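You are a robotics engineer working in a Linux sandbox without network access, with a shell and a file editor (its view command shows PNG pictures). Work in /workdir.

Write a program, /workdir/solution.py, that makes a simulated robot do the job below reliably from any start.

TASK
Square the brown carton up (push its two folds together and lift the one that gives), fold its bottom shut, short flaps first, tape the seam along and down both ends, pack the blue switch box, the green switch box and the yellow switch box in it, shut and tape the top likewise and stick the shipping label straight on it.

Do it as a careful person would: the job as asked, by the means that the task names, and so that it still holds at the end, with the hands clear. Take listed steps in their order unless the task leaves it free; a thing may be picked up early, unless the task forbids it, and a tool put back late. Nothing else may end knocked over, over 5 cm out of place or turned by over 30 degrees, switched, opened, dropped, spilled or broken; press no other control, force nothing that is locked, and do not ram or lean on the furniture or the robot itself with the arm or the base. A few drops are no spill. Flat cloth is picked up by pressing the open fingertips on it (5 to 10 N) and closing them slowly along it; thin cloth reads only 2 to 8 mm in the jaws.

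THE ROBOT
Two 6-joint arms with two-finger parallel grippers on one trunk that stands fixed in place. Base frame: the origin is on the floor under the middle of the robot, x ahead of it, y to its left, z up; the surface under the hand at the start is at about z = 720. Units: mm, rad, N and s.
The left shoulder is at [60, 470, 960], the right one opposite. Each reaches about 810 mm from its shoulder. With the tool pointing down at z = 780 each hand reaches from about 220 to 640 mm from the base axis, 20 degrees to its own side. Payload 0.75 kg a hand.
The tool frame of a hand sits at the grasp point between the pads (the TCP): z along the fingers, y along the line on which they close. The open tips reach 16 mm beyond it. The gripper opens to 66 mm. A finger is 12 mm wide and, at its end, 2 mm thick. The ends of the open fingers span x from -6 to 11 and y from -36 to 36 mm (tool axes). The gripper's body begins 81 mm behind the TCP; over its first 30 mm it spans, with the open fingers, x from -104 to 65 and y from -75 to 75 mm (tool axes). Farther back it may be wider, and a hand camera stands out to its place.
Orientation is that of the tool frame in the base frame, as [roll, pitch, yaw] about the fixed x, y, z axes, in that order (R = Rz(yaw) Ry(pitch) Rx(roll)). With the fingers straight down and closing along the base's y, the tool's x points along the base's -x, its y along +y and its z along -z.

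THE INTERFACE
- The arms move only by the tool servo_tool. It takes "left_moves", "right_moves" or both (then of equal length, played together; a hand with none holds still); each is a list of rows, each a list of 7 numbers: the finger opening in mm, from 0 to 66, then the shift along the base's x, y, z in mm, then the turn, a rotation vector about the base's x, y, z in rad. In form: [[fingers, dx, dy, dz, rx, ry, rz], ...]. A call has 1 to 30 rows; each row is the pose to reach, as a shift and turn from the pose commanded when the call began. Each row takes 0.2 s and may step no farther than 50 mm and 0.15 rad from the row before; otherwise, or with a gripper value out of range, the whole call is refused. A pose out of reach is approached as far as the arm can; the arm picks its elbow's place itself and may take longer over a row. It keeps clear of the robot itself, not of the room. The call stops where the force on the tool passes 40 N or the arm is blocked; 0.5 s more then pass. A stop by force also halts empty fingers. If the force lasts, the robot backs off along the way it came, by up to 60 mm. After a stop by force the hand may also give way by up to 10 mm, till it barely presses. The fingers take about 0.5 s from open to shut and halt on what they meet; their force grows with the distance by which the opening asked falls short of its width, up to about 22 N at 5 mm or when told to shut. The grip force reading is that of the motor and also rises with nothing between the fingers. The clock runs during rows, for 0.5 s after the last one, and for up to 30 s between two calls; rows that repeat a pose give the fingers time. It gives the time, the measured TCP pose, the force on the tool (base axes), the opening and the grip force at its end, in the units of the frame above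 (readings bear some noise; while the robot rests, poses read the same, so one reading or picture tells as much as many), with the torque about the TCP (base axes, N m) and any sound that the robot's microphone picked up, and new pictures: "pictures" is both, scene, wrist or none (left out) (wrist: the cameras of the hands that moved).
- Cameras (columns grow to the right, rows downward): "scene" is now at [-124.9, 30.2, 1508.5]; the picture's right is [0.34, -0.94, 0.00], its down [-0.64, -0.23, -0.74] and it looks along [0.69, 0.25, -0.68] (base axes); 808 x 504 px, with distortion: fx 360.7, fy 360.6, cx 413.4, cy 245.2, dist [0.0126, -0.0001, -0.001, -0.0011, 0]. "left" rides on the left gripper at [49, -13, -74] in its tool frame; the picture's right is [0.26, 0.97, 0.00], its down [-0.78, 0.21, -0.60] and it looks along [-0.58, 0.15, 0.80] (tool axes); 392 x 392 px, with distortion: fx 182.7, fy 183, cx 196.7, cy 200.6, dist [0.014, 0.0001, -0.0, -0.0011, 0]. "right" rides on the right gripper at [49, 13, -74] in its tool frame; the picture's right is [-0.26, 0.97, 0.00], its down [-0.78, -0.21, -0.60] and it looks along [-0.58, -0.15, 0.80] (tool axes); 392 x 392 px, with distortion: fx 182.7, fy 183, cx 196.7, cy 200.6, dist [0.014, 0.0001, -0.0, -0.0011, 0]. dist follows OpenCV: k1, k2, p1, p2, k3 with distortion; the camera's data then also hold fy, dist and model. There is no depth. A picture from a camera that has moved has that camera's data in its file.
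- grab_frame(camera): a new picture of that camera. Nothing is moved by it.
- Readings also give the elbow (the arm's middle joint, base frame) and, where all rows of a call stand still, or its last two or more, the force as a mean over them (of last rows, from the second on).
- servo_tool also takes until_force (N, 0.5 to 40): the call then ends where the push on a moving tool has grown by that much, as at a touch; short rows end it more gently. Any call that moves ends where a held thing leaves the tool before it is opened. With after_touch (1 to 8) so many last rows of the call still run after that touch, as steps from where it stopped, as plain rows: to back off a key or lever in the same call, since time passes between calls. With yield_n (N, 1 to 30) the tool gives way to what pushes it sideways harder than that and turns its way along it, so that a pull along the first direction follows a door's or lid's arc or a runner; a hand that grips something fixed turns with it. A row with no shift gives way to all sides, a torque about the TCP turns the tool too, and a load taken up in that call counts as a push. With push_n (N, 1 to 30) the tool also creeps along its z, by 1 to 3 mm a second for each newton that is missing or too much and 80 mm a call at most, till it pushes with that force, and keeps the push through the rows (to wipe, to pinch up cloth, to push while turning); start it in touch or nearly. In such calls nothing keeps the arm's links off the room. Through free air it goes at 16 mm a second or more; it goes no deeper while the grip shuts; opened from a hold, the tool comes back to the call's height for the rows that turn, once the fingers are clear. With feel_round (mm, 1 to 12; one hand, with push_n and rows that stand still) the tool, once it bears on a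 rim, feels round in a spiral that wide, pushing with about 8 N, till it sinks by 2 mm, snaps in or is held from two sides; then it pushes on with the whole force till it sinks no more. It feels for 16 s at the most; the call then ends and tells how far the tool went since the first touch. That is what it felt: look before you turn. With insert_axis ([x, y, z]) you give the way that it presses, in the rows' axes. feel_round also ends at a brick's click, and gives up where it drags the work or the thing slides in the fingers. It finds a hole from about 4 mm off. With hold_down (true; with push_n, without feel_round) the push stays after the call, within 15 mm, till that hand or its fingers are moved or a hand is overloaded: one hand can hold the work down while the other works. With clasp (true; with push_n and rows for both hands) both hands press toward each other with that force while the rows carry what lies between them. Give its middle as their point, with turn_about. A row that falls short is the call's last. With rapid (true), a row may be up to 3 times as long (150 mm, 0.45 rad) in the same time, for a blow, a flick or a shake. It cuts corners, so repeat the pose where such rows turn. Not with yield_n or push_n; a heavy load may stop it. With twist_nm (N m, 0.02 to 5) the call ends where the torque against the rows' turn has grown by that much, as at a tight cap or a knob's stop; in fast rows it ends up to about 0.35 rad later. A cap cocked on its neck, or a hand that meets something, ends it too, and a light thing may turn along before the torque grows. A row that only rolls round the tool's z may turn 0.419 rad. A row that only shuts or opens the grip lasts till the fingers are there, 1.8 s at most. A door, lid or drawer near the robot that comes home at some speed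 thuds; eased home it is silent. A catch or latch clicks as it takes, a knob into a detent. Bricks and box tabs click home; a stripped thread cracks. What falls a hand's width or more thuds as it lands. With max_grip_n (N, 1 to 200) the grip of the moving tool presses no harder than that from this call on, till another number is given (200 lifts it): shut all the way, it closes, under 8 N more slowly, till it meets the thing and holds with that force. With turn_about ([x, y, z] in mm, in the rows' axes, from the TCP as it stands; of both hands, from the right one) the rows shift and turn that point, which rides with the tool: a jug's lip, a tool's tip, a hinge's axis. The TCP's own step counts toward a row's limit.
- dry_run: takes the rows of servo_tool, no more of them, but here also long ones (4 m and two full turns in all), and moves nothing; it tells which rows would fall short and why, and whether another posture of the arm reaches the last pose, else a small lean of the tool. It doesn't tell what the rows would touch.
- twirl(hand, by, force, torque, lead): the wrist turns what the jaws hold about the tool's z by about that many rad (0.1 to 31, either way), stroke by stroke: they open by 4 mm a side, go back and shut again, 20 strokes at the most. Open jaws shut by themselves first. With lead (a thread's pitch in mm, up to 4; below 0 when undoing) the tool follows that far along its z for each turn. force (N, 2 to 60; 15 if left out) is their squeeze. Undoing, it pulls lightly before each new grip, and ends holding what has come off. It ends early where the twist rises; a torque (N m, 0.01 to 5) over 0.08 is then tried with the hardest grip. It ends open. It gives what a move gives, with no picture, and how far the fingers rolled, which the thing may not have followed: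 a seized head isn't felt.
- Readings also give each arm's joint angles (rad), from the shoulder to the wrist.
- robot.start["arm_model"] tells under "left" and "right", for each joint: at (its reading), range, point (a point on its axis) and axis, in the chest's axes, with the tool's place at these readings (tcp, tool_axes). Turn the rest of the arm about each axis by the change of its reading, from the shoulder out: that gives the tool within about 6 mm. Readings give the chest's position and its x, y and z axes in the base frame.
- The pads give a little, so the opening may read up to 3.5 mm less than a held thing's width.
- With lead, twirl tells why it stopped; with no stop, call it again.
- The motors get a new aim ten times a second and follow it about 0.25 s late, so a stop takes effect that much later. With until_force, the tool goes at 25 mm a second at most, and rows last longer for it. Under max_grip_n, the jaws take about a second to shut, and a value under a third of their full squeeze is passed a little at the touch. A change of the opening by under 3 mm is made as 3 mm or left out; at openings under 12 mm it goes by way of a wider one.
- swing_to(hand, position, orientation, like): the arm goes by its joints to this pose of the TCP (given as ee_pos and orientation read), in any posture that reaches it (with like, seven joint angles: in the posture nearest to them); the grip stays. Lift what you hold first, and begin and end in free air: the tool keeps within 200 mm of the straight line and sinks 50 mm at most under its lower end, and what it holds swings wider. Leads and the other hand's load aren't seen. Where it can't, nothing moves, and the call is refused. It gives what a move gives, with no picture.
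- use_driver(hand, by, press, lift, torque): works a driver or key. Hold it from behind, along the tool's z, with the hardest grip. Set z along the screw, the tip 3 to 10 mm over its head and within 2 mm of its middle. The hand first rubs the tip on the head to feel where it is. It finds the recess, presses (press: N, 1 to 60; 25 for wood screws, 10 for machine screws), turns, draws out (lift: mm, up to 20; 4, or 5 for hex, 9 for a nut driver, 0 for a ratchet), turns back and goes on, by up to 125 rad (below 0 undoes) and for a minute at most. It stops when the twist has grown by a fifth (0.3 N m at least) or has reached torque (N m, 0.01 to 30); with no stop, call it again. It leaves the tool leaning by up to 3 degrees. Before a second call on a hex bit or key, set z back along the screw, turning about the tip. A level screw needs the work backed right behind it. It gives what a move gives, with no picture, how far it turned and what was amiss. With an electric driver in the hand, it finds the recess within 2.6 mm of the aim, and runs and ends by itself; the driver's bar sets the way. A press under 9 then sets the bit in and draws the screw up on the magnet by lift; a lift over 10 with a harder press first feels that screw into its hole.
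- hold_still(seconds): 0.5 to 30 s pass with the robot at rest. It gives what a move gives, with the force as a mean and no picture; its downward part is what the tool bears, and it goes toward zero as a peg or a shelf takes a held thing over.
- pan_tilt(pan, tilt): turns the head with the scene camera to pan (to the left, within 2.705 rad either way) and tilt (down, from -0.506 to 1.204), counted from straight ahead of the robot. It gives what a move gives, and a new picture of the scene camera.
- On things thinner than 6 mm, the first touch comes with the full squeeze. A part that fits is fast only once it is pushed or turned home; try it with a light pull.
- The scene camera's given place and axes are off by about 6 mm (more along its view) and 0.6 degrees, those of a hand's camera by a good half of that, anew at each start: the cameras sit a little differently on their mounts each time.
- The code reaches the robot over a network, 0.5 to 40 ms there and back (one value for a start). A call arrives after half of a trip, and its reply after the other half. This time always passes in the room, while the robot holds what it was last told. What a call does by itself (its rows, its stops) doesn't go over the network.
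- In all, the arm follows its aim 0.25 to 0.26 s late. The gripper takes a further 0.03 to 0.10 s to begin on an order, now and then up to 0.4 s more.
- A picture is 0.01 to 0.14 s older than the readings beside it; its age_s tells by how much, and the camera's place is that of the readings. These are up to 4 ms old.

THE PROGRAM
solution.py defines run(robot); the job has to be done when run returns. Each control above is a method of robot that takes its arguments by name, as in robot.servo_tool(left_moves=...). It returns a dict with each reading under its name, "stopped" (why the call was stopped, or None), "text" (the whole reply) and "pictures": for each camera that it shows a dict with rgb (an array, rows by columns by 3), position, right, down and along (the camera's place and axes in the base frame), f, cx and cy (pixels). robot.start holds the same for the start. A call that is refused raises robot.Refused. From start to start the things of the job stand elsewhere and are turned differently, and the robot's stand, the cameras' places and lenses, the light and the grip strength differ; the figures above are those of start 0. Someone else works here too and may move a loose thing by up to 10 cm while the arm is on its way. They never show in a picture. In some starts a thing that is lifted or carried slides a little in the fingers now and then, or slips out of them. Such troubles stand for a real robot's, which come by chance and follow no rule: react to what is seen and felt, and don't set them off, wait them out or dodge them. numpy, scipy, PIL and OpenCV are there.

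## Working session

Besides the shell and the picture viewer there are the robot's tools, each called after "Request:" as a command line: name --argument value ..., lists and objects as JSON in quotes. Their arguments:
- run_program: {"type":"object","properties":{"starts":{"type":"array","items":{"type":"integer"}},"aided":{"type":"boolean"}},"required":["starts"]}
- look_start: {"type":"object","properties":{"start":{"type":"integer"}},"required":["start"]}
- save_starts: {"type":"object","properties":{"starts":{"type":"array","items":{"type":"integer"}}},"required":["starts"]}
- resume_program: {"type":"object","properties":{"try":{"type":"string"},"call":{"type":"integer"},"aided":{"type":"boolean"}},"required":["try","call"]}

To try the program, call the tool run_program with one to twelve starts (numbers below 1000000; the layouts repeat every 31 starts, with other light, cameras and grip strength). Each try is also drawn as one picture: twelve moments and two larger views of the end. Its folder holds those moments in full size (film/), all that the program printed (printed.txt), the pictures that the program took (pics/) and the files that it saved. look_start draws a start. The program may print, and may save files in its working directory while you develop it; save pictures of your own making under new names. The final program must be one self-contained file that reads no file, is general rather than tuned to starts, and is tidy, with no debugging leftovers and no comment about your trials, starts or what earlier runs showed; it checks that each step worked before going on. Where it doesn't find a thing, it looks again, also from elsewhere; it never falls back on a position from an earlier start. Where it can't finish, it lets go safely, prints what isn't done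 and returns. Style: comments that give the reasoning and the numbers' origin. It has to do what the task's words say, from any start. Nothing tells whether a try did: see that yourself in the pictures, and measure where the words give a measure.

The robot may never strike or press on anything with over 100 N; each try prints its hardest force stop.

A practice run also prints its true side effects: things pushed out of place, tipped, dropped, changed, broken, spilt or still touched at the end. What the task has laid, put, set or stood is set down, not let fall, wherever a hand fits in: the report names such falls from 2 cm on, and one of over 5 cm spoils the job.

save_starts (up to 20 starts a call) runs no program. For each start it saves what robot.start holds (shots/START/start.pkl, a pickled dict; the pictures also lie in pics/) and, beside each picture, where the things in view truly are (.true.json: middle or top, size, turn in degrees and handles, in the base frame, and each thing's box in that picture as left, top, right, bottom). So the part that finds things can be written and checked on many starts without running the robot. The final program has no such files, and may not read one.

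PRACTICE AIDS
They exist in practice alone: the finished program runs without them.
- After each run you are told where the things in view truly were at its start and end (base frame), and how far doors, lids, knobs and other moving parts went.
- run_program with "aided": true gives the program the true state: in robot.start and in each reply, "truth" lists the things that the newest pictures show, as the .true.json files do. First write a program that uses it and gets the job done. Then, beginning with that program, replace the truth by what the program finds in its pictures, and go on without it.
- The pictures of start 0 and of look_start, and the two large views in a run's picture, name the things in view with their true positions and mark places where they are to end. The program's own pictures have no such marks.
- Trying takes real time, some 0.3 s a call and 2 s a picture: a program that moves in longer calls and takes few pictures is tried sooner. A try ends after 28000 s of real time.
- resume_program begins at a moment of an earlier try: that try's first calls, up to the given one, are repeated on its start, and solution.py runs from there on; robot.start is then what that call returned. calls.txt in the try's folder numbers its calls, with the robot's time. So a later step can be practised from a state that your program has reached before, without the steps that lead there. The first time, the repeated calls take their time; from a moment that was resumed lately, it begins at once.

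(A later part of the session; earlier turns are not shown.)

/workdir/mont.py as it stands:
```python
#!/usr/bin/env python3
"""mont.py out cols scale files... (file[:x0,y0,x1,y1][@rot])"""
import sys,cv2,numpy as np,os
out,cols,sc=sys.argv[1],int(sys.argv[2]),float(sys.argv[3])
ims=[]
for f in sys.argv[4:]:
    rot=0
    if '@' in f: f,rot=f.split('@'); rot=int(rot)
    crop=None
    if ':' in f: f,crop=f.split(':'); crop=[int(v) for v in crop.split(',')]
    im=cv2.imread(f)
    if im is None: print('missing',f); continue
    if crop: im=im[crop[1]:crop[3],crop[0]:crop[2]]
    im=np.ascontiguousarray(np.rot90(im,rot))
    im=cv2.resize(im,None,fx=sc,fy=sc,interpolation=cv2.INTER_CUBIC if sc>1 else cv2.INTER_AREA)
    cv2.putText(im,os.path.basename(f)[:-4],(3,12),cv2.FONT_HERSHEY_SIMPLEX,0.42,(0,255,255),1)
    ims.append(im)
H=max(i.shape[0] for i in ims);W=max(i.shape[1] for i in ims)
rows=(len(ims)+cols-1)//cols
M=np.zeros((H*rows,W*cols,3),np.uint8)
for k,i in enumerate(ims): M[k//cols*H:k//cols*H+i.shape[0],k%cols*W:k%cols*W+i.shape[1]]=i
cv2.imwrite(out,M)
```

```bash
cd /workdir; ls; wc -l src/*.py; cat dev/t8.py; cat go.sh show.sh; cat src/m_pack.py
```

```text
build.py
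dev
go.sh
mont.py
old
pics
runs
shots
show.sh
solution.py
src
start0
summ.py
v
  142 src/a_geom.py
  200 src/b_arm.py
  205 src/c_vision.py
  100 src/d_things.py
  166 src/e_find.py
   95 src/f_travel.py
   82 src/g_survey.py
   96 src/h_job.py
  113 src/i_square.py
   83 src/j_shut.py
  124 src/k_tape.py
   49 src/l_turn.py
  125 src/m_pack.py
 1580 total
SPY=('put_in',)
def main(rig,job):
    pack(job); rig.look(); rig.T('blue','green','yellow')
#!/bin/bash
# builds, dry-runs; on an exception in the dry run solution.py is made unrunnable so that a batched resume costs little
cd /workdir; rm -f v/a.png; python3 build.py "$@" && python3 dev/dry.py > /tmp/dry.out 2>&1; tail -${T:-6} /tmp/dry.out
if grep -qE 'Failed|Error|Jammed|Refused' /tmp/dry.out; then echo DRY FAILED; cp solution.py /tmp/bad.py; echo 'raise SystemExit' > solution.py; fi
#!/bin/bash
# show.sh RUN [cols scale crop] : log + montage of scene pictures
d=$(ls -d /workdir/runs/$1* | head -1); cut -c1-${W:-175} $d/log.txt | tail -${N:-60}
python3 /workdir/mont.py /workdir/v/a.png ${2:-4} ${3:-1} $(ls $d/c*_scene.png | tail -${M:-12} | sed "s/\$/:${4:-180,100,620,400}/")
# ----------------------------------------------------------------------------------------------
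# The switch boxes.  A box's frame lies under its middle, x along it; a grip is the hand in that frame.
# ----------------------------------------------------------------------------------------------
BOX_MASS = 0.2
FLOOR = 2 * CARD + 0.5             # of the carton, over the bench


def box_grip(dip, ahead=0.0):
    return hand_at(vec(ahead, 0, BOX[2] - 19), aim(0, dip))


# Only at this slant does the hand fit between the long flaps: its camera then ends 110 mm before
# the fingertips and its mount 35 mm beyond them, so the box is held that far beyond its middle.
PACKING_GRIP = box_grip(60, 30)
PLAIN_GRIPS = [box_grip(dip) for dip in (80, 65, 50)]


def reaching(place, grip, opening=OPEN):
    """The hand's way down onto a box at this place."""
    grasp = compose(on_bench(place), grip)
    return [(*raised(grasp, height), opening) for height in (110, 35, 0)]


def way_to_box(job, arm, colour, place, grips):
    """The best way down to a box that stands there: its merit, the grip, and the place end for end as it suits."""
    obstacles = job.things(colour)
    options = [(min(job.merit(arm, reaching(spot, grip), obstacles), AMPLE), grip, spot)
               for grip in grips for spot in (place, place + np.pi * Z)]
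    return max(options, key=lambda option: option[0])


def hold_box(arm, grip):
    p, R = invert(grip)
    arm.load = (BOX_MASS, p + R @ (BOX[2] / 2 * Z))
    arm.held = [(*(p + R @ vec(x, 0, BOX[2] / 2)), 38) for x in (-38, 0, 38)]


def take_box(job, arm, colour, grips):
    """Lift the box; the grip that it is held by, or None."""
    _, grip, place = way_to_box(job, arm, colour, job.places[colour], grips)
    job.begin({arm: reaching(place, grip)})
    cameras = [job.rig.look(), job.rig.look(arm.side)]
    fit = Fit(lambda x: [(camera, box_shape(colour, x)) for camera in cameras], place, (6, 6, 0.08), (12, 8, 5, 3), spacing=5)
    say('   box',colour,place/(1,1,DEG),fit.x/(1,1,DEG),round(fit.share,2))
    path = reaching(fit.x, grip)
    job.move({arm: path[1:2]})
    job.move({arm: path[2:]}, 50)
    job.rig.grip(arm, 0, rest=2)
    del job.places[colour]
    hold_box(arm, grip)
    job.back_off(arm, 100, 100)
    return grip


def let_go(job, arm, opening=OPEN):
    arm.point, arm.load, arm.held = TIP, None, ()
    job.rig.grip(arm, opening, rest=1)


def set_box_down(job, arm, colour, place, grip):
    path = reaching(place, grip, 0.0)
    job.begin({arm: path})
    job.move({arm: [raised(path[2], 15)]})
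    job.move({arm: path[2:]}, 30, push={arm: -2 * Z}, rest=1)
    let_go(job, arm)
    job.places[colour] = place
    job.back_off(arm, 90)


def relay(job, colour):
    """The left hand puts the box where the right one can take it."""
    _, grip, _ = way_to_box(job, job.left, colour, job.places[colour], PLAIN_GRIPS)
    others, best = job.things(colour), (-np.inf, None)
    spots = [vec(x, y, angle * DEG) for x in range(290, 480, 30) for y in range(-40, 140, 30) for angle in (15, 40, -10, 65)]
    for spot in sorted(spots, key=lambda s: norm((s - (340, 30, 0.4)) * (1, 1, 60))):
        room = clearance(np.array([(*on_bench(spot, 23)[0] + x * level(spot[2]), 38) for x in (-38, 0, 38)]), joined(*job.shapes(colour)))
        if room > max(best[0], 0):
            merit, _, place = way_to_box(job, job.left, colour, spot, [grip])
            best = max(best, (min(room, merit, way_to_box(job, job.right, colour, spot, [PACKING_GRIP])[0]), place), key=lambda b: b[0])
        if best[0] >= AMPLE:
            break
    take_box(job, job.left, colour, [grip])
    set_box_down(job, job.left, colour, best[1], grip)
    job.park(job.left)


def in_carton(carton, x, y):
    """The place of a box that lies across the carton."""
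    return vec(*carton.at(x, y, 0)[:2], carton.place[2] + SQUARE)


def put_in(job, side):
    """The gripper is too wide to carry a box to an end of the carton, so it is set down 27 mm off
    the middle and pushed on with the back of a finger."""
    arm, carton = job.right, job.carton

    def carrying(y, height, opening=0.0):
        return (*compose(on_bench(in_carton(carton, 27 * side, y), FLOOR + height), PACKING_GRIP), opening)

    def pushing(x, height, opening):
        return (*compose(on_bench(in_carton(carton, x * side, 12), FLOOR + height + 7), box_grip(68, 17)), opening)

    job.begin({arm: [carrying(2, 225), carrying(12, 0)]})
    job.rig.look("right")
    job.move({arm: [carrying(2, 160), carrying(12, 110), carrying(12, 12)]}, 100)
    job.move({arm: [carrying(12, -2)]}, 30, push={arm: -2 * Z}, rest=1)
    let_go(job, arm, 64.0)
    job.move({arm: [carrying(12, 38, 64.0)]}, 80)
    if side:
        job.move({arm: [pushing(-24, 32, 0.0), pushing(-24, 0, 0.0)]}, 60)
        job.move({arm: [pushing(x, 0, opening) for x, opening in ((-14, 12), (-6, 24), (0, 36), (6, 46), (12, 56), (20, 66))]}, 40, rest=1)
        job.move({arm: [pushing(10, 30, 66.0)]}, 80)
    job.move({arm: [raised(arm.target, 130), raised(arm.target, 170)]})
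    job.rig.look("right")


def pack(job):
    for colour, side in zip(BOXES, (-1, 1, 0)):
        if way_to_box(job, job.right, colour, job.places[colour], [PACKING_GRIP])[0] < 3:
            relay(job, colour)
        job.look_round()
        job.find_carton(flaps=UPPER_FLAPS, within=40.0, turn=8)
        take_box(job, job.right, colour, [PACKING_GRIP])
        put_in(job, side)
        job.park()
```

Request:
resume_program --try "069_start1" --call 198 --aided true

```text
start 1: the program ran to its end; ended at 499 s after 105 calls; force stops 0; side effects: none; picture: runs/070_start1/film.png
truly, at the start (base frame, mm): blue switch box middle [446.0, 123.0, 743.0], turned 10.0 degrees; brown carton inside top [331.0, -77.0, 803.0], turned -87.0 degrees; green switch box middle [434.0, 207.0, 743.0], turned 2.0 degrees; yellow switch box middle [428.0, 296.0, 743.0], turned 9.0 degrees; shipping label middle [609.0, 221.0, 795.0], turned -105.0 degrees; brown carton left wall middle [373.0, -44.0, 728.0], turned to 2.0 degrees (shut 90.0, open 0.0); brown carton left bottom flap middle [286.0, -49.0, 728.0], turned to 0.0 degrees (shut 90.0, open 0.0); brown carton front bottom flap middle [284.0, -80.0, 722.0], turned to 0.0 degrees (shut 90.0, open 0.0); brown carton left top flap middle [461.0, -39.0, 728.0], turned to 0.0 degrees (shut 90.0, open 0.0); brown carton front top flap middle [466.0, -69.0, 722.0], turned to 0.0 degrees (shut 90.0, open 0.0); brown carton back wall middle [385.0, -234.0, 731.0], turned to 178.0 degrees (shut 90.0, open 0.0); brown carton back bottom flap middle [293.0, -239.0, 731.0], turned to 0.0 degrees (shut 90.0, open 0.0); brown carton back top flap middle [476.0, -229.0, 731.0], turned to 0.0 degrees (shut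 90.0, open 0.0); label feeder middle [634.0, 214.0, 757.0], turned -105.0 degrees
truly, at the end (base frame, mm): brown carton middle [480.0, -141.0, 772.0], turned -69.0 degrees; blue switch box middle [392.0, -106.0, 750.0], turned 23.0 degrees; green switch box middle [442.0, -242.0, 750.0], turned 17.0 degrees; yellow switch box middle [431.0, 211.0, 743.0], turned 11.0 degrees; shipping label middle [609.0, 221.0, 795.0], turned -105.0 degrees; brown carton right top flap middle [444.0, -275.0, 860.0], turned to -1.1 degrees (shut 90.0, open 0.0); red tape gun middle [444.0, -439.0, 749.0], turned -8.0 degrees; brown carton back top flap middle [327.0, -198.0, 864.0], turned to 1.0 degrees (shut 90.0, open 0.0); brown carton right wall middle [444.0, -274.0, 772.0], turned to 90.6 degrees (shut 90.0, open 0.0)
truly, parts that move: brown carton left wall turns from 90 (shut) to 0 (open) degrees: 2 at the start, 2 to 90.6 on the way, 90.6 at the end; brown carton left bottom flap turns from 90 (shut) to 0 (open) degrees: 0 at the start, 0 to 90 on the way, 89.8 at the end; brown carton front bottom flap turns from 90 (shut) to 0 (open) degrees: 0 at the start, 0 to 90.3 on the way, 90.1 at the end; brown carton left top flap turns from 90 (shut) to 0 (open) degrees: 0 at the start, 0 to 0 on the way, 0 at the end; brown carton front top flap turns from 90 (shut) to 0 (open) degrees: 0 at the start, -22.5 to 0.2 on the way, -5.5 at the end; brown carton back wall turns from 90 (shut) to 0 (open) degrees: 178 at the start, 89.4 to 178 on the way, 89.4 at the end; brown carton back bottom flap turns from 90 (shut) to 0 (open) degrees: 0 at the start, 0 to 90.3 on the way, 90.1 at the end; brown carton back top flap turns from 90 (shut) to 0 (open) degrees: 0 at the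 start, 0 to 1 on the way, 1 at the end
```

```bash
cd /workdir; N=90 W=150 M=18 ./show.sh 070 6 0.7 320,60,600,330; ls runs/070_start1 | head -80
```

```text
#211 _down.back_off L 349 20 837 e -1 0 -0 a0 F 0 0 -3 w66 |  
   T#213 91 b ? ? ? ? t ? ? 1 -0 @ ? y-70 t90
   T#214 91 b ? ? ? ? t ? ? 1 -0 @ ? y-70 t90
     found standing [ 416.7 -199.8  -69.9] corner 89 flaps [-4.  0. -4.  2.] share 0.93
#217 take_box.begin R 380 31 855 e -1 2 -2 a1 F -1 -1 0 w66 |  
   T#218 91 b 90 90 ? 90 t -6 0 1 -0 @ 410 -198 772 y-70 t90
   T#219 91 b 90 90 90 90 t -6 0 1 -0 @ 410 -198 772 y-70 t90
   box blue [351.8  21.1  14.6] [348.9  21.2  13.9] 0.92
#220 pack.take_box R 378 27 780 e 0 -1 -2 a0 F 1 0 1 w66 |  
#221 pack.take_box R 378 28 749 e 0 -0 2 a0 F -2 -4 2 w66 |  
#222 pack.take_box R 378 29 748 e 0 0 1 a0 F -2 -3 3 w51 |  
#223 e_box.back_off R 378 28 851 e 0 -0 4 a0 F 1 1 -4 w51 |  
   T#226 91 b 90 90 ? 90 t -6 0 1 -0 @ 410 -198 772 y-70 t90
#227 pack.put_in R 445 -163 765 e -2 -3 -1 a1 F -2 -1 -0 w51 |  
   T#228 91 b ? 90 ? 90 t -6 0 1 -0 @ 410 -198 772 y-70 t90
#229 pack.put_in R 447 -161 755 e 0 -1 2 a0 F -6 -5 12 w51 |  
   T#230 91 b ? 90 ? 90 t -6 0 1 -0 @ 410 -198 772 y-70 t90
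#231 put_in.let_go R 445 -162 749 e -1 -2 -3 a1 F -1 -2 1 w64 |  
   T#232 91 b ? 90 ? ? t -6 0 1 -0 @ 410 -198 772 y-70 t90
#233 pack.put_in R 447 -162 792 e 0 -2 -0 a1 F -0 -1 -2 w64 |  
   T#234 91 b ? 90 ? 90 t -6 0 1 -0 @ 410 -198 772 y-70 t90
#235 pack.put_in R 451 -215 760 e -1 -2 -2 a0 F 0 1 1 w0 |  
   T#236 91 b ? 90 ? 90 t -6 0 1 -0 @ 410 -198 772 y-70 t90
#237 pack.put_in R 440 -174 762 e 3 -3 1 a0 F -2 -4 3 w66 |  
   T#238 91 b 90 ? ? 90 t -6 0 1 -1 @ 404 -170 772 y-69 t90
#239 pack.put_in R 442 -181 792 e 1 -0 0 a0 F 3 2 -2 w66 |  
   T#240 91 b 90 ? ? 90 t -6 0 1 -1 @ 404 -170 772 y-69 t90
#241 pack.put_in R 442 -182 964 e 1 -1 2 a0 F 1 0 -2 w66 |  
   T#242 91 b 90 ? ? 90 t -6 0 1 -1 @ 404 -170 772 y-69 t90
   T#243 91 b 90 90 ? 90 t -6 0 1 -1 @ 404 -170 772 y-69 t90
   T#246 91 b 90 90 ? ? t -6 0 1 -1 @ 404 -170 772 y-69 t90
   T#247 91 b 90 90 ? ? t -6 0 1 -1 @ 404 -170 772 y-69 t90
   box green [438.4 209.7   3.5] [437.2 206.2   2.4] 0.68
#248 relay.take_box L 434 207 785 e -4 1 3 a0 F 1 -0 2 w66 |  
#249 relay.take_box L 434 206 747 e -3 0 -0 a1 F -1 1 1 w66 |  
#250 relay.take_box L 434 206 746 e -3 -0 -1 a1 F -2 1 4 w52 |  
#251 e_box.back_off L 435 205 846 e -2 -1 -1 a0 F -0 0 -4 w52 |  
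#253 y.set_box_down L 348 20 760 e -2 0 -2 a0 F 2 -1 -1 w52 |  
#254 y.set_box_down L 347 23 746 e -3 2 -1 a1 F -0 0 5 w52 |  
#255 ox_down.let_go L 347 23 744 e -3 3 -3 a0 F 0 2 0 w66 |  
#256 _down.back_off L 347 22 834 e -3 1 -3 a0 F 0 -1 -2 w66 |  
   T#258 91 b ? ? ? ? t ? ? 1 -1 @ ? y-69 t90
   T#259 91 b ? ? ? ? t ? ? 1 -1 @ ? y-69 t90
     found standing [ 410.1 -170.7  -68.3] corner 89 flaps [-0.  0. -4.  1.] share 0.97
   T#262 91 b 90 90 ? 90 t -6 0 1 -1 @ 404 -170 772 y-69 t90
   T#263 91 b 90 ? ? 90 t -6 0 1 -1 @ 404 -170 772 y-69 t90
   box green [352.5  22.2  15.1] [350.2  22.9  14.3] 0.86
#264 pack.take_box R 382 30 783 e 3 -0 1 a0 F 0 1 1 w66 |  
#265 pack.take_box R 381 31 748 e 1 1 1 a0 F -2 -3 2 w66 |  
#266 pack.take_box R 381 33 748 e 2 3 1 a0 F -1 -5 2 w52 |  
#267 e_box.back_off R 379 32 850 e -0 2 3 a0 F 0 0 -3 w52 |  
   T#270 91 b 90 ? ? 90 t -6 0 1 -1 @ 404 -170 772 y-69 t90
#271 pack.put_in R 460 -182 768 e 1 -2 1 a0 F -0 0 -0 w52 |  
   T#272 91 b 90 ? ? 90 t -6 0 1 -1 @ 404 -170 772 y-69 t90
#273 pack.put_in R 460 -183 754 e 1 -3 2 a0 F -6 -4 9 w52 |  
   T#274 91 b 90 ? ? ? t -6 0 1 -1 @ 404 -170 772 y-69 t90
#275 put_in.let_go R 459 -183 750 e 0 -3 -3 a0 F -2 -1 1 w64 |  
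   T#276 91 b 90 ? ? ? t -6 0 1 -1 @ 404 -170 772 y-69 t90
#277 pack.put_in R 461 -181 795 e 1 -1 2 a0 F 1 1 -2 w64 |  
   T#278 91 b 90 ? ? 90 t -6 0 1 -1 @ 404 -170 772 y-69 t90
#279 pack.put_in R 429 -140 763 e 1 -3 1 a0 F -3 -4 8 w0 |  
   T#280 91 b ? ? ? 90 t -6 0 1 -1 @ 404 -170 772 y-69 t90
#281 pack.put_in R 441 -172 763 e -3 6 1 a1 F 1 4 -1 w66 |  
   T#282 91 b 90 ? ? 90 t -6 0 1 -1 @ 404 -170 772 y-69 t90
#283 pack.put_in R 441 -168 792 e 0 2 0 a0 F 0 0 -2 w66 |  
   T#284 91 b 90 ? ? 90 t -6 0 1 -1 @ 404 -170 772 y-69 t90
#285 pack.put_in R 440 -169 964 e -1 0 2 a0 F 0 0 -2 w66 |  
   T#286 91 b 90 ? ? 90 t -6 0 1 -1 @ 404 -170 772 y-69 t90
   T#287 91 b 90 90 ? 90 t -6 0 1 -1 @ 404 -170 772 y-69 t90
   T#290 91 b ? 90 ? ? t -6 0 1 -1 @ 404 -170 772 y-69 t90
   T#291 91 b ? 90 ? ? t -6 0 1 -1 @ 404 -170 772 y-69 t90
   box yellow [431.  299.4  10.2] [431.5 295.2   9. ] 0.5
#292 relay.take_box L 431 296 781 e -0 1 -1 a0 F 2 -0 2 w66 |  
#293 relay.take_box L 432 295 746 e 0 -0 -1 a0 F 0 -0 2 w66 |  
#294 relay.take_box L 431 296 744 e -0 1 -3 a0 F -0 -0 1 w0 |  
#295 e_box.back_off L 434 294 848 e 2 -1 1 a1 F -1 1 -3 w0 |  
#297 y.set_box_down L 320 19 765 e 0 -1 3 a0 F 0 -1 1 w0 |  
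#298 y.set_box_down L 320 22 745 e -0 2 -2 a0 F 0 -1 2 w0 |  
#299 ox_down.let_go L 319 23 743 e -1 3 -4 a0 F -1 2 0 w66 |  
#300 _down.back_off L 319 21 837 e -1 0 0 a0 F 2 -1 -3 w66 |  
   T#302 91 b ? ? ? ? t ? ? 1 -1 @ ? y-69 t90
   T#303 91 b ? ? ? ? t ? ? 1 -1 @ ? y-69 t90
     found standing [ 410.3 -171.   -68.3] corner 89 flaps [ 0.  0. -4.  1.] share 0.95
", line 1682, in main
", line 1602, in pack
", line 1520, in take_box
", line 1055, in begin
<run_path>.Failed: the right hand cannot reach its work

calls 303 sim 496 real 212 cpu 17
c201_scene.png
c202_left.png
c213_scene.png
c214_scene.png
c218_scene.png
c219_right.png
c226_right.png
c228_scene.png
c230_scene.png
c232_scene.png
c234_scene.png
c236_scene.png
c238_scene.png
c240_scene.png
c242_scene.png
c243_right.png
c246_scene.png
c247_left.png
c258_scene.png
c259_scene.png
c262_scene.png
c263_right.png
c270_right.png
c272_scene.png
c274_scene.png
c276_scene.png
c278_scene.png
c280_scene.png
c282_scene.png
c284_scene.png
c286_scene.png
c287_right.png
c290_scene.png
c291_left.png
c302_scene.png
c303_scene.png
calls.txt
film
film.png
log.pkl
log.txt
pics
printed.txt
solution.py
state_198.pkl
state_199.pkl
state_200.pkl
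state_201.pkl
state_202.pkl
state_203.pkl
state_204.pkl
state_205.pkl
state_206.pkl
state_207.pkl
state_208.pkl
state_209.pkl
state_210.pkl
state_211.pkl
state_212.pkl
state_213.pkl
state_214.pkl
state_215.pkl
state_216.pkl
state_217.pkl
state_218.pkl
state_219.pkl
state_220.pkl
state_221.pkl
state_222.pkl
state_223.pkl
state_224.pkl
state_225.pkl
state_226.pkl
state_227.pkl
state_228.pkl
state_229.pkl
state_230.pkl
state_231.pkl
state_232.pkl
state_233.pkl
```

View /workdir/v/a.png

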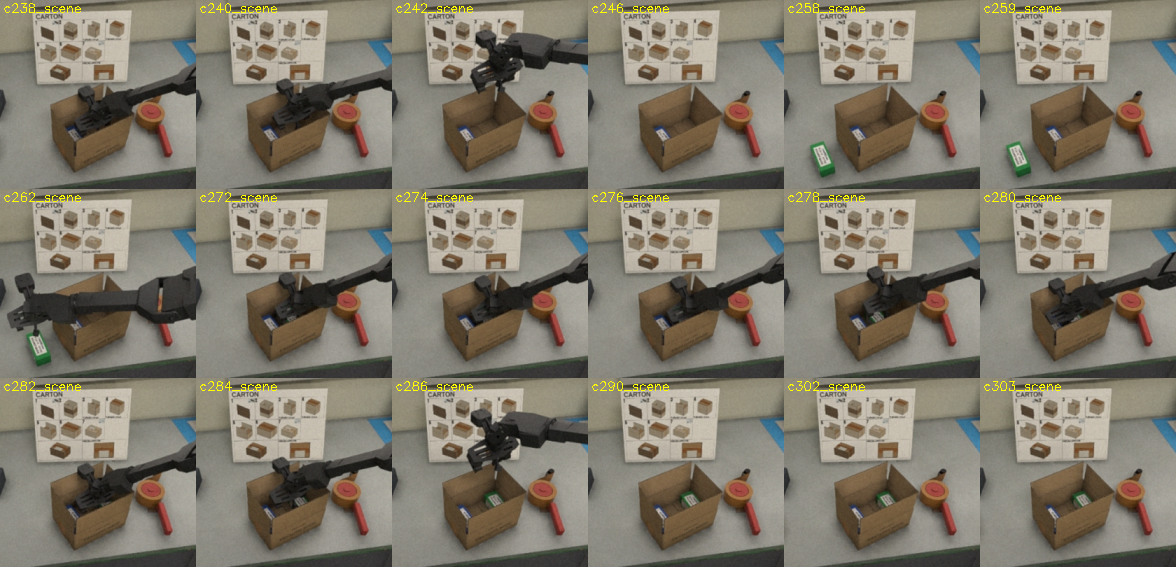

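```bash
cd /workdir; cat src/a_geom.py src/b_arm.py
```

```text
import heapq

import cv2
import numpy as np
from scipy.spatial.transform import Rotation

cv2.setNumThreads(1)

# ----------------------------------------------------------------------------------------------
# Geometry.  Millimetres, radians and newtons in the base frame; a pose is (point, rotation).
# ----------------------------------------------------------------------------------------------
X, Y, Z = np.eye(3)
DEG = np.pi / 180
BENCH = 720.0                      # height of the bench top


def vec(*values):
    return np.array(values, float)


def norm(v):
    return float(np.linalg.norm(v))


def unit(v):
    return np.asarray(v, float) / norm(v)


def wrap(angle, period=2 * np.pi):
    return (angle + period / 2) % period - period / 2


def rot_x(a):
    c, s = np.cos(a), np.sin(a)
    return np.array([[1, 0, 0], [0, c, -s], [0, s, c]])


def rot_y(a):
    c, s = np.cos(a), np.sin(a)
    return np.array([[c, 0, s], [0, 1, 0], [-s, 0, c]])


def rot_z(a):
    c, s = np.cos(a), np.sin(a)
    return np.array([[c, -s, 0], [s, c, 0], [0, 0, 1]])


def from_rotvec(v):
    return cv2.Rodrigues(np.asarray(v, float))[0]


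def to_rotvec(R):
    return Rotation.from_matrix(R).as_rotvec()


def from_rpy(rpy):
    return rot_z(rpy[2]) @ rot_y(rpy[1]) @ rot_x(rpy[0])


def heading(v):
    return float(np.arctan2(v[1], v[0]))


def level(angle):
    """The level unit vector with this heading."""
    return vec(np.cos(angle), np.sin(angle), 0)


def compose(a, b):
    return a[0] + a[1] @ b[0], a[1] @ b[1]


def invert(a):
    return -a[1].T @ a[0], a[1].T


# ----------------------------------------------------------------------------------------------
# The arms.  Link lengths and joint ranges are those of robot.start["arm_model"].
# ----------------------------------------------------------------------------------------------
SIDE = {"left": 1, "right": -1}
UPPER_ARM, FOREARM, HAND = vec(59.55, 0, 300), 300.0, 199.7
JOINT_LOW = vec(-3.054, -1.815, 0.035, -3.054, -1.833, -3.054)
JOINT_HIGH = vec(3.054, 1.222, 3.107, 3.054, 2.199, 3.054)
TOOL_IN_LINK = np.array([[0, 0, 1.0], [0, 1, 0], [-1, 0, 0]])
TIP = vec(2.5, 0, 16)              # middle of the shut fingers' ends, tool frame


def aim(azimuth, dip, roll=0.0):
    """Tool rotation, from degrees: the fingers point to azimuth and dip below the level; without
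    roll they close level and the hand's camera hangs underneath."""
    return rot_z(azimuth * DEG) @ rot_y(dip * DEG) @ rot_x(roll * DEG) @ TOOL_IN_LINK


def shoulder(side):
    return vec(60, 470 * SIDE[side], 960)


def chain(side, q):
    """TCP, tool rotation, and a point on and the direction of each joint's axis."""
    s, base = -SIDE[side], shoulder(side)
    waist = rot_z(s * q[0])
    upper = waist @ rot_y(q[1])
    fore = upper @ rot_y(q[2] - np.pi / 2)
    rolled = fore @ rot_x(s * q[3])
    hand = rolled @ rot_y(q[4])
    elbow = base + upper @ UPPER_ARM
    wrist = elbow + fore[:, 0] * FOREARM
    points = np.array([base, base, elbow, wrist, wrist, wrist])
    axes = np.array([s * Z, waist[:, 1], waist[:, 1], s * fore[:, 0], rolled[:, 1], s * hand[:, 0]])
    return wrist + hand[:, 0] * HAND, hand @ rot_x(s * q[5]) @ TOOL_IN_LINK, points, axes


def forward(side, q):
    return chain(side, q)[:2]


def inverse(side, p, R, near=None):
    """Elbow-up joint angles for a pose, in the wrist posture nearest to `near`; None out of reach."""
    s, upper = -SIDE[side], norm(UPPER_ARM)
    w = p - R[:, 2] * HAND - shoulder(side)
    d = norm(w)
    if not 30 < d < upper + FOREARM - 0.01:
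        return None
    kink = np.arctan2(UPPER_ARM[0], UPPER_ARM[2])
    lift = np.arctan2(np.hypot(w[0], w[1]), w[2]) - kink \
        - np.arccos((upper ** 2 + d ** 2 - FOREARM ** 2) / (2 * upper * d))
    bend = np.pi + kink - np.arccos((upper ** 2 + FOREARM ** 2 - d ** 2) / (2 * upper * FOREARM))
    M = (rot_z(heading(w)) @ rot_y(lift + bend - np.pi / 2)).T @ R @ TOOL_IN_LINK.T
    twist, roll = s * np.arctan2(M[1, 0], -M[2, 0]), s * np.arctan2(M[0, 1], M[0, 2])
    pitch = np.arccos(np.clip(M[0, 0], -1, 1))
    q = vec(s * heading(w), lift, bend, twist, pitch, roll)
    return q if near is None else min(q, flipped(q), key=lambda c: np.abs(c - near).sum())


def flipped(q):
    """The other wrist posture for the same pose."""
    return vec(*q[:3], wrap(q[3] + np.pi), -q[4], wrap(q[5] + np.pi))


def joint_room(q):
    """How far the joints are from their nearest end; below 0 if the pose cannot be taken."""
    return -1.0 if q is None else float(np.minimum(q - JOINT_LOW, JOINT_HIGH - q).min())
# The joints are springs with dry friction.  Both were measured from commanded against read
# angles in free air; the link masses (kg) are those that explain the sag.
GIVE = vec(11.5, 5.0, 4.2, 12.0, 7.0, 12.0) * 1e-3     # rad for each N m
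STICK = vec(1.5, 3.5, 7.0, 3.5, 3.5, 3.0) * 1e-3       # rad by which a moving joint trails
STICK_PER_NM = vec(0, 2.9, 0, 0, 0, 0) * 1e-3
OPEN = 66.0


class Failed(Exception):
    """A step did not work and cannot be put right."""


class Jammed(Failed):
    """A hand met something that it should not have."""


class Arm:
    """One arm, in true coordinates: the readings' errors are constant joint offsets, which the
    survey finds, and sag and friction are added to each command beforehand."""

    def __init__(self, rig, side):
        self.rig, self.side = rig, side
        self.offset = np.zeros(6)          # true joint angles less those read
        self.mount = np.zeros(6)           # true camera place less the given one, tool frame
        self.goal = self.read()            # true joint angles last aimed at
        self.sent = forward(side, self.goal)   # the pose that the controller holds
        self.sense = np.zeros(6)           # which way each joint last moved, -1 to 1
        self.opening = OPEN
        self.point = TIP                   # where the tool pushes, tool frame
        self.load = None                   # (kg, centre in the tool frame) of a held thing
        self.held = ()                     # balls round that thing, tool frame

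    def read(self):
        return np.delete(np.array(self.rig.reading[self.side + "_joint angles"], float), 2)

    @property
    def pose(self):
        return forward(self.side, self.read() + self.offset)

    @property
    def target(self):
        return forward(self.side, self.goal)

    @property
    def tip(self):
        p, R = self.pose
        return p + R @ TIP

    @property
    def force(self):
        return np.array(self.rig.reading[self.side + "_ft_force"], float)

    @property
    def width(self):
        return float(self.rig.reading[self.side + "_grip_width"])

    def command(self, q, sense, push):
        """The pose to ask for so that the joints come to q and the tool pushes with `push`."""
        p, R, points, axes = chain(self.side, q)
        weights = [(0.25, 0.3 * points[1] + 0.7 * points[2], 2), (0.33, 0.4 * points[2] + 0.6 * points[3], 3),
                   (0.48, points[3] + R @ vec(-10, 0, 90), 6)]
        if self.load:
            weights.append((self.load[0], p + R @ self.load[1], 6))
        torque = np.zeros(6)
        for kg, centre, joints in weights:
            torque[:joints] += (np.cross(centre - points, -9.81 * kg * Z) * axes).sum(1)[:joints] / 1000
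        pushing = (np.cross(p + R @ self.point - points, push) * axes).sum(1) / 1000
        lead = (STICK + STICK_PER_NM * np.abs(torque)) * sense + GIVE * (pushing - torque)
        return forward(self.side, np.clip(q - self.offset + lead, JOINT_LOW + 0.003, JOINT_HIGH - 0.003))

    def solve(self, p, R, near=None):
        q = inverse(self.side, np.asarray(p, float), R, self.goal if near is None else near)
        if q is None or joint_room(q - self.offset) < 0:
            raise Failed(f"the {self.side} hand cannot reach {np.round(p)}")
        return q

    def plan(self, poses):
        """Joint angles for the first pose, in the wrist posture from which all of them can be
        followed with the most room to spare, and that room."""
        first = inverse(self.side, *poses[0][:2])
        if first is None:
            return None, -1.0
        options = []
        for start in (first, flipped(first)):
            q, room = start, joint_room(start - self.offset)
            for (p, R, *_), (p2, R2, *_) in zip(poses, poses[1:]):
                turn = to_rotvec(R2 @ R.T)
                count = 1 + int(max(norm(p2 - p) / 15, norm(turn) / 0.06))
                for k in np.arange(1, count + 1) / count:
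                    q, before = inverse(self.side, p + (p2 - p) * k, from_rotvec(turn * k) @ R, q), q
                    if q is None:
                        return None, -1.0
                    room = min(room, joint_room(q - self.offset), 0.9 - np.abs(q - before).max())
            options.append((min(room, 0.25) - 0.002 * np.abs(start - self.goal).sum(), start, room))
        return max(options, key=lambda option: option[0])[1:]


class Rig:
    """The robot: both arms, played together, and the cameras."""

    def __init__(self, robot):
        self.robot, self.reading = robot, robot.start
        self.left, self.right = Arm(self, "left"), Arm(self, "right")
        self.arms = (self.left, self.right)
        self.head = np.zeros(6)            # true place of the scene camera less the given one
        self.sounds = []                   # all that the microphone has picked up

    def call(self, name, **arguments):
        reply = getattr(self.robot, name)(**arguments)
        if "left_joint angles" in reply:
            self.reading = reply
        self.sounds += (reply.get("heard") or "").replace(",", " ").split()
        return reply

    def play(self, rows, push=None, rest=0, **options):
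        """Play rows of (joint angles, opening), as many for each arm.  False if the robot stopped."""
        plans = {}
        for arm, steps in rows.items():
            force = np.zeros(3) if push is None else np.asarray(push.get(arm, np.zeros(3)), float)
            q_before, sense, plans[arm] = arm.goal, arm.sense, []
            for q, opening in list(steps) + [steps[-1]] * rest:
                sense = np.clip(sense + (q - q_before) / 0.002, -1, 1)
                plans[arm].append((q, opening, sense, arm.command(q, sense, force)))
                q_before = q
        plans = self._within_step_limits(plans)
        count = len(next(iter(plans.values())))
        for first in range(0, count, 30):
            moves = {arm.side + "_moves": [
                [float(opening), *map(float, p - arm.sent[0]), *map(float, to_rotvec(R @ arm.sent[1].T))]
                for _, opening, _, (p, R) in plan[first:first + 30]] for arm, plan in plans.items()}
            stopped = self.call("servo_tool", **moves, **options)["stopped"]
            for arm, plan in plans.items():
                arm.goal, arm.opening, arm.sense, arm.sent = plan[first:first + 30][-1]
                if stopped:
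                    arm.goal, arm.sent = arm.read() + arm.offset, forward(arm.side, arm.read())
                    arm.sense = np.zeros(6)
            if stopped:
                return False
        return True

    @staticmethod
    def _within_step_limits(plans):
        """Split any row that the added corrections made longer than servo_tool allows."""
        result = {arm: [] for arm in plans}
        before = {arm: arm.sent for arm in plans}
        for row in zip(*plans.values()):
            steps = {arm: (entry[3][0] - before[arm][0], to_rotvec(entry[3][1] @ before[arm][1].T))
                     for arm, entry in zip(plans, row)}
            parts = 1 + int(max(max(norm(d) / 48, norm(v) / 0.14) for d, v in steps.values()))
            for arm, entry in zip(plans, row):
                (p, R), (d, v) = before[arm], steps[arm]
                result[arm] += [(*entry[:3], (p + d * k / parts, from_rotvec(v * k / parts) @ R))
                                for k in range(1, parts + 1)]
                before[arm] = entry[3]
        return result

    def move(self, paths, speed=150.0, **options):
        """Straight lines through poses, or (point, rotation, opening), as many for each arm."""
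        rows = {arm: [] for arm in paths}
        now = {arm: (*arm.target, arm.opening, arm.goal) for arm in paths}
        for stage in zip(*paths.values()):
            legs = {arm: (np.asarray(to[0], float) - now[arm][0], to_rotvec(to[1] @ now[arm][1].T))
                    for arm, to in zip(paths, stage)}
            # A row lasts 0.2 s; a turn counts as the way of a point 250 mm from its axis.
            count = max(1, *(int(np.ceil(max(norm(d), 250 * norm(v)) / (0.2 * speed) - 0.01))
                             for d, v in legs.values()))
            for arm, to in zip(paths, stage):
                (p, R, opening, q), (d, v) = now[arm], legs[arm]
                opening = to[2] if len(to) > 2 else opening
                for k in range(1, count + 1):
                    q = arm.solve(p + d * k / count, from_rotvec(v * k / count) @ R, q)
                    rows[arm].append((q, opening))
                now[arm] = (p + d, to[1], opening, q)
        return self.play(rows, **options)

    def swing(self, goals, **options):
        """Go by the joints to these angles: the way for large changes of posture."""
        count = 1
        for arm, q in goals.items():
            way = [forward(arm.side, arm.goal + (q - arm.goal) * k / 8) for k in range(9)]
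            count = max(count, *(int(np.ceil(8 * max(norm(b[0] - a[0]) / 42, norm(to_rotvec(b[1] @ a[1].T)) / 0.13)))
                                 for a, b in zip(way, way[1:])), int(np.abs(q - arm.goal).max() / 0.15))
        return self.play({arm: [(arm.goal + (q - arm.goal) * k / count, arm.opening) for k in range(1, count + 1)]
                          for arm, q in goals.items()}, **options)

    def grip(self, arm, opening, **options):
        return self.play({arm: [(arm.goal, opening)]}, **options)

    def resync(self, arm):
        """servo_tool's rows count from a pose that it does not tell; swing_to sets that pose."""
        p, R = arm.command(arm.goal, arm.sense, np.zeros(3))
        self.call("swing_to", hand=arm.side, position=[float(v) for v in p],
                  orientation=[float(v) for v in Rotation.from_matrix(R).as_euler("xyz")],
                  like=[float(v) for v in np.insert(arm.goal - arm.offset, 2, 0)])
        arm.sent = (p, R)

    def look(self, name="scene"):
        """A new picture, with its camera where it truly is."""
        picture = self.call("grab_frame", camera=name)["pictures"][name]
        return Camera(picture, self, name)
```

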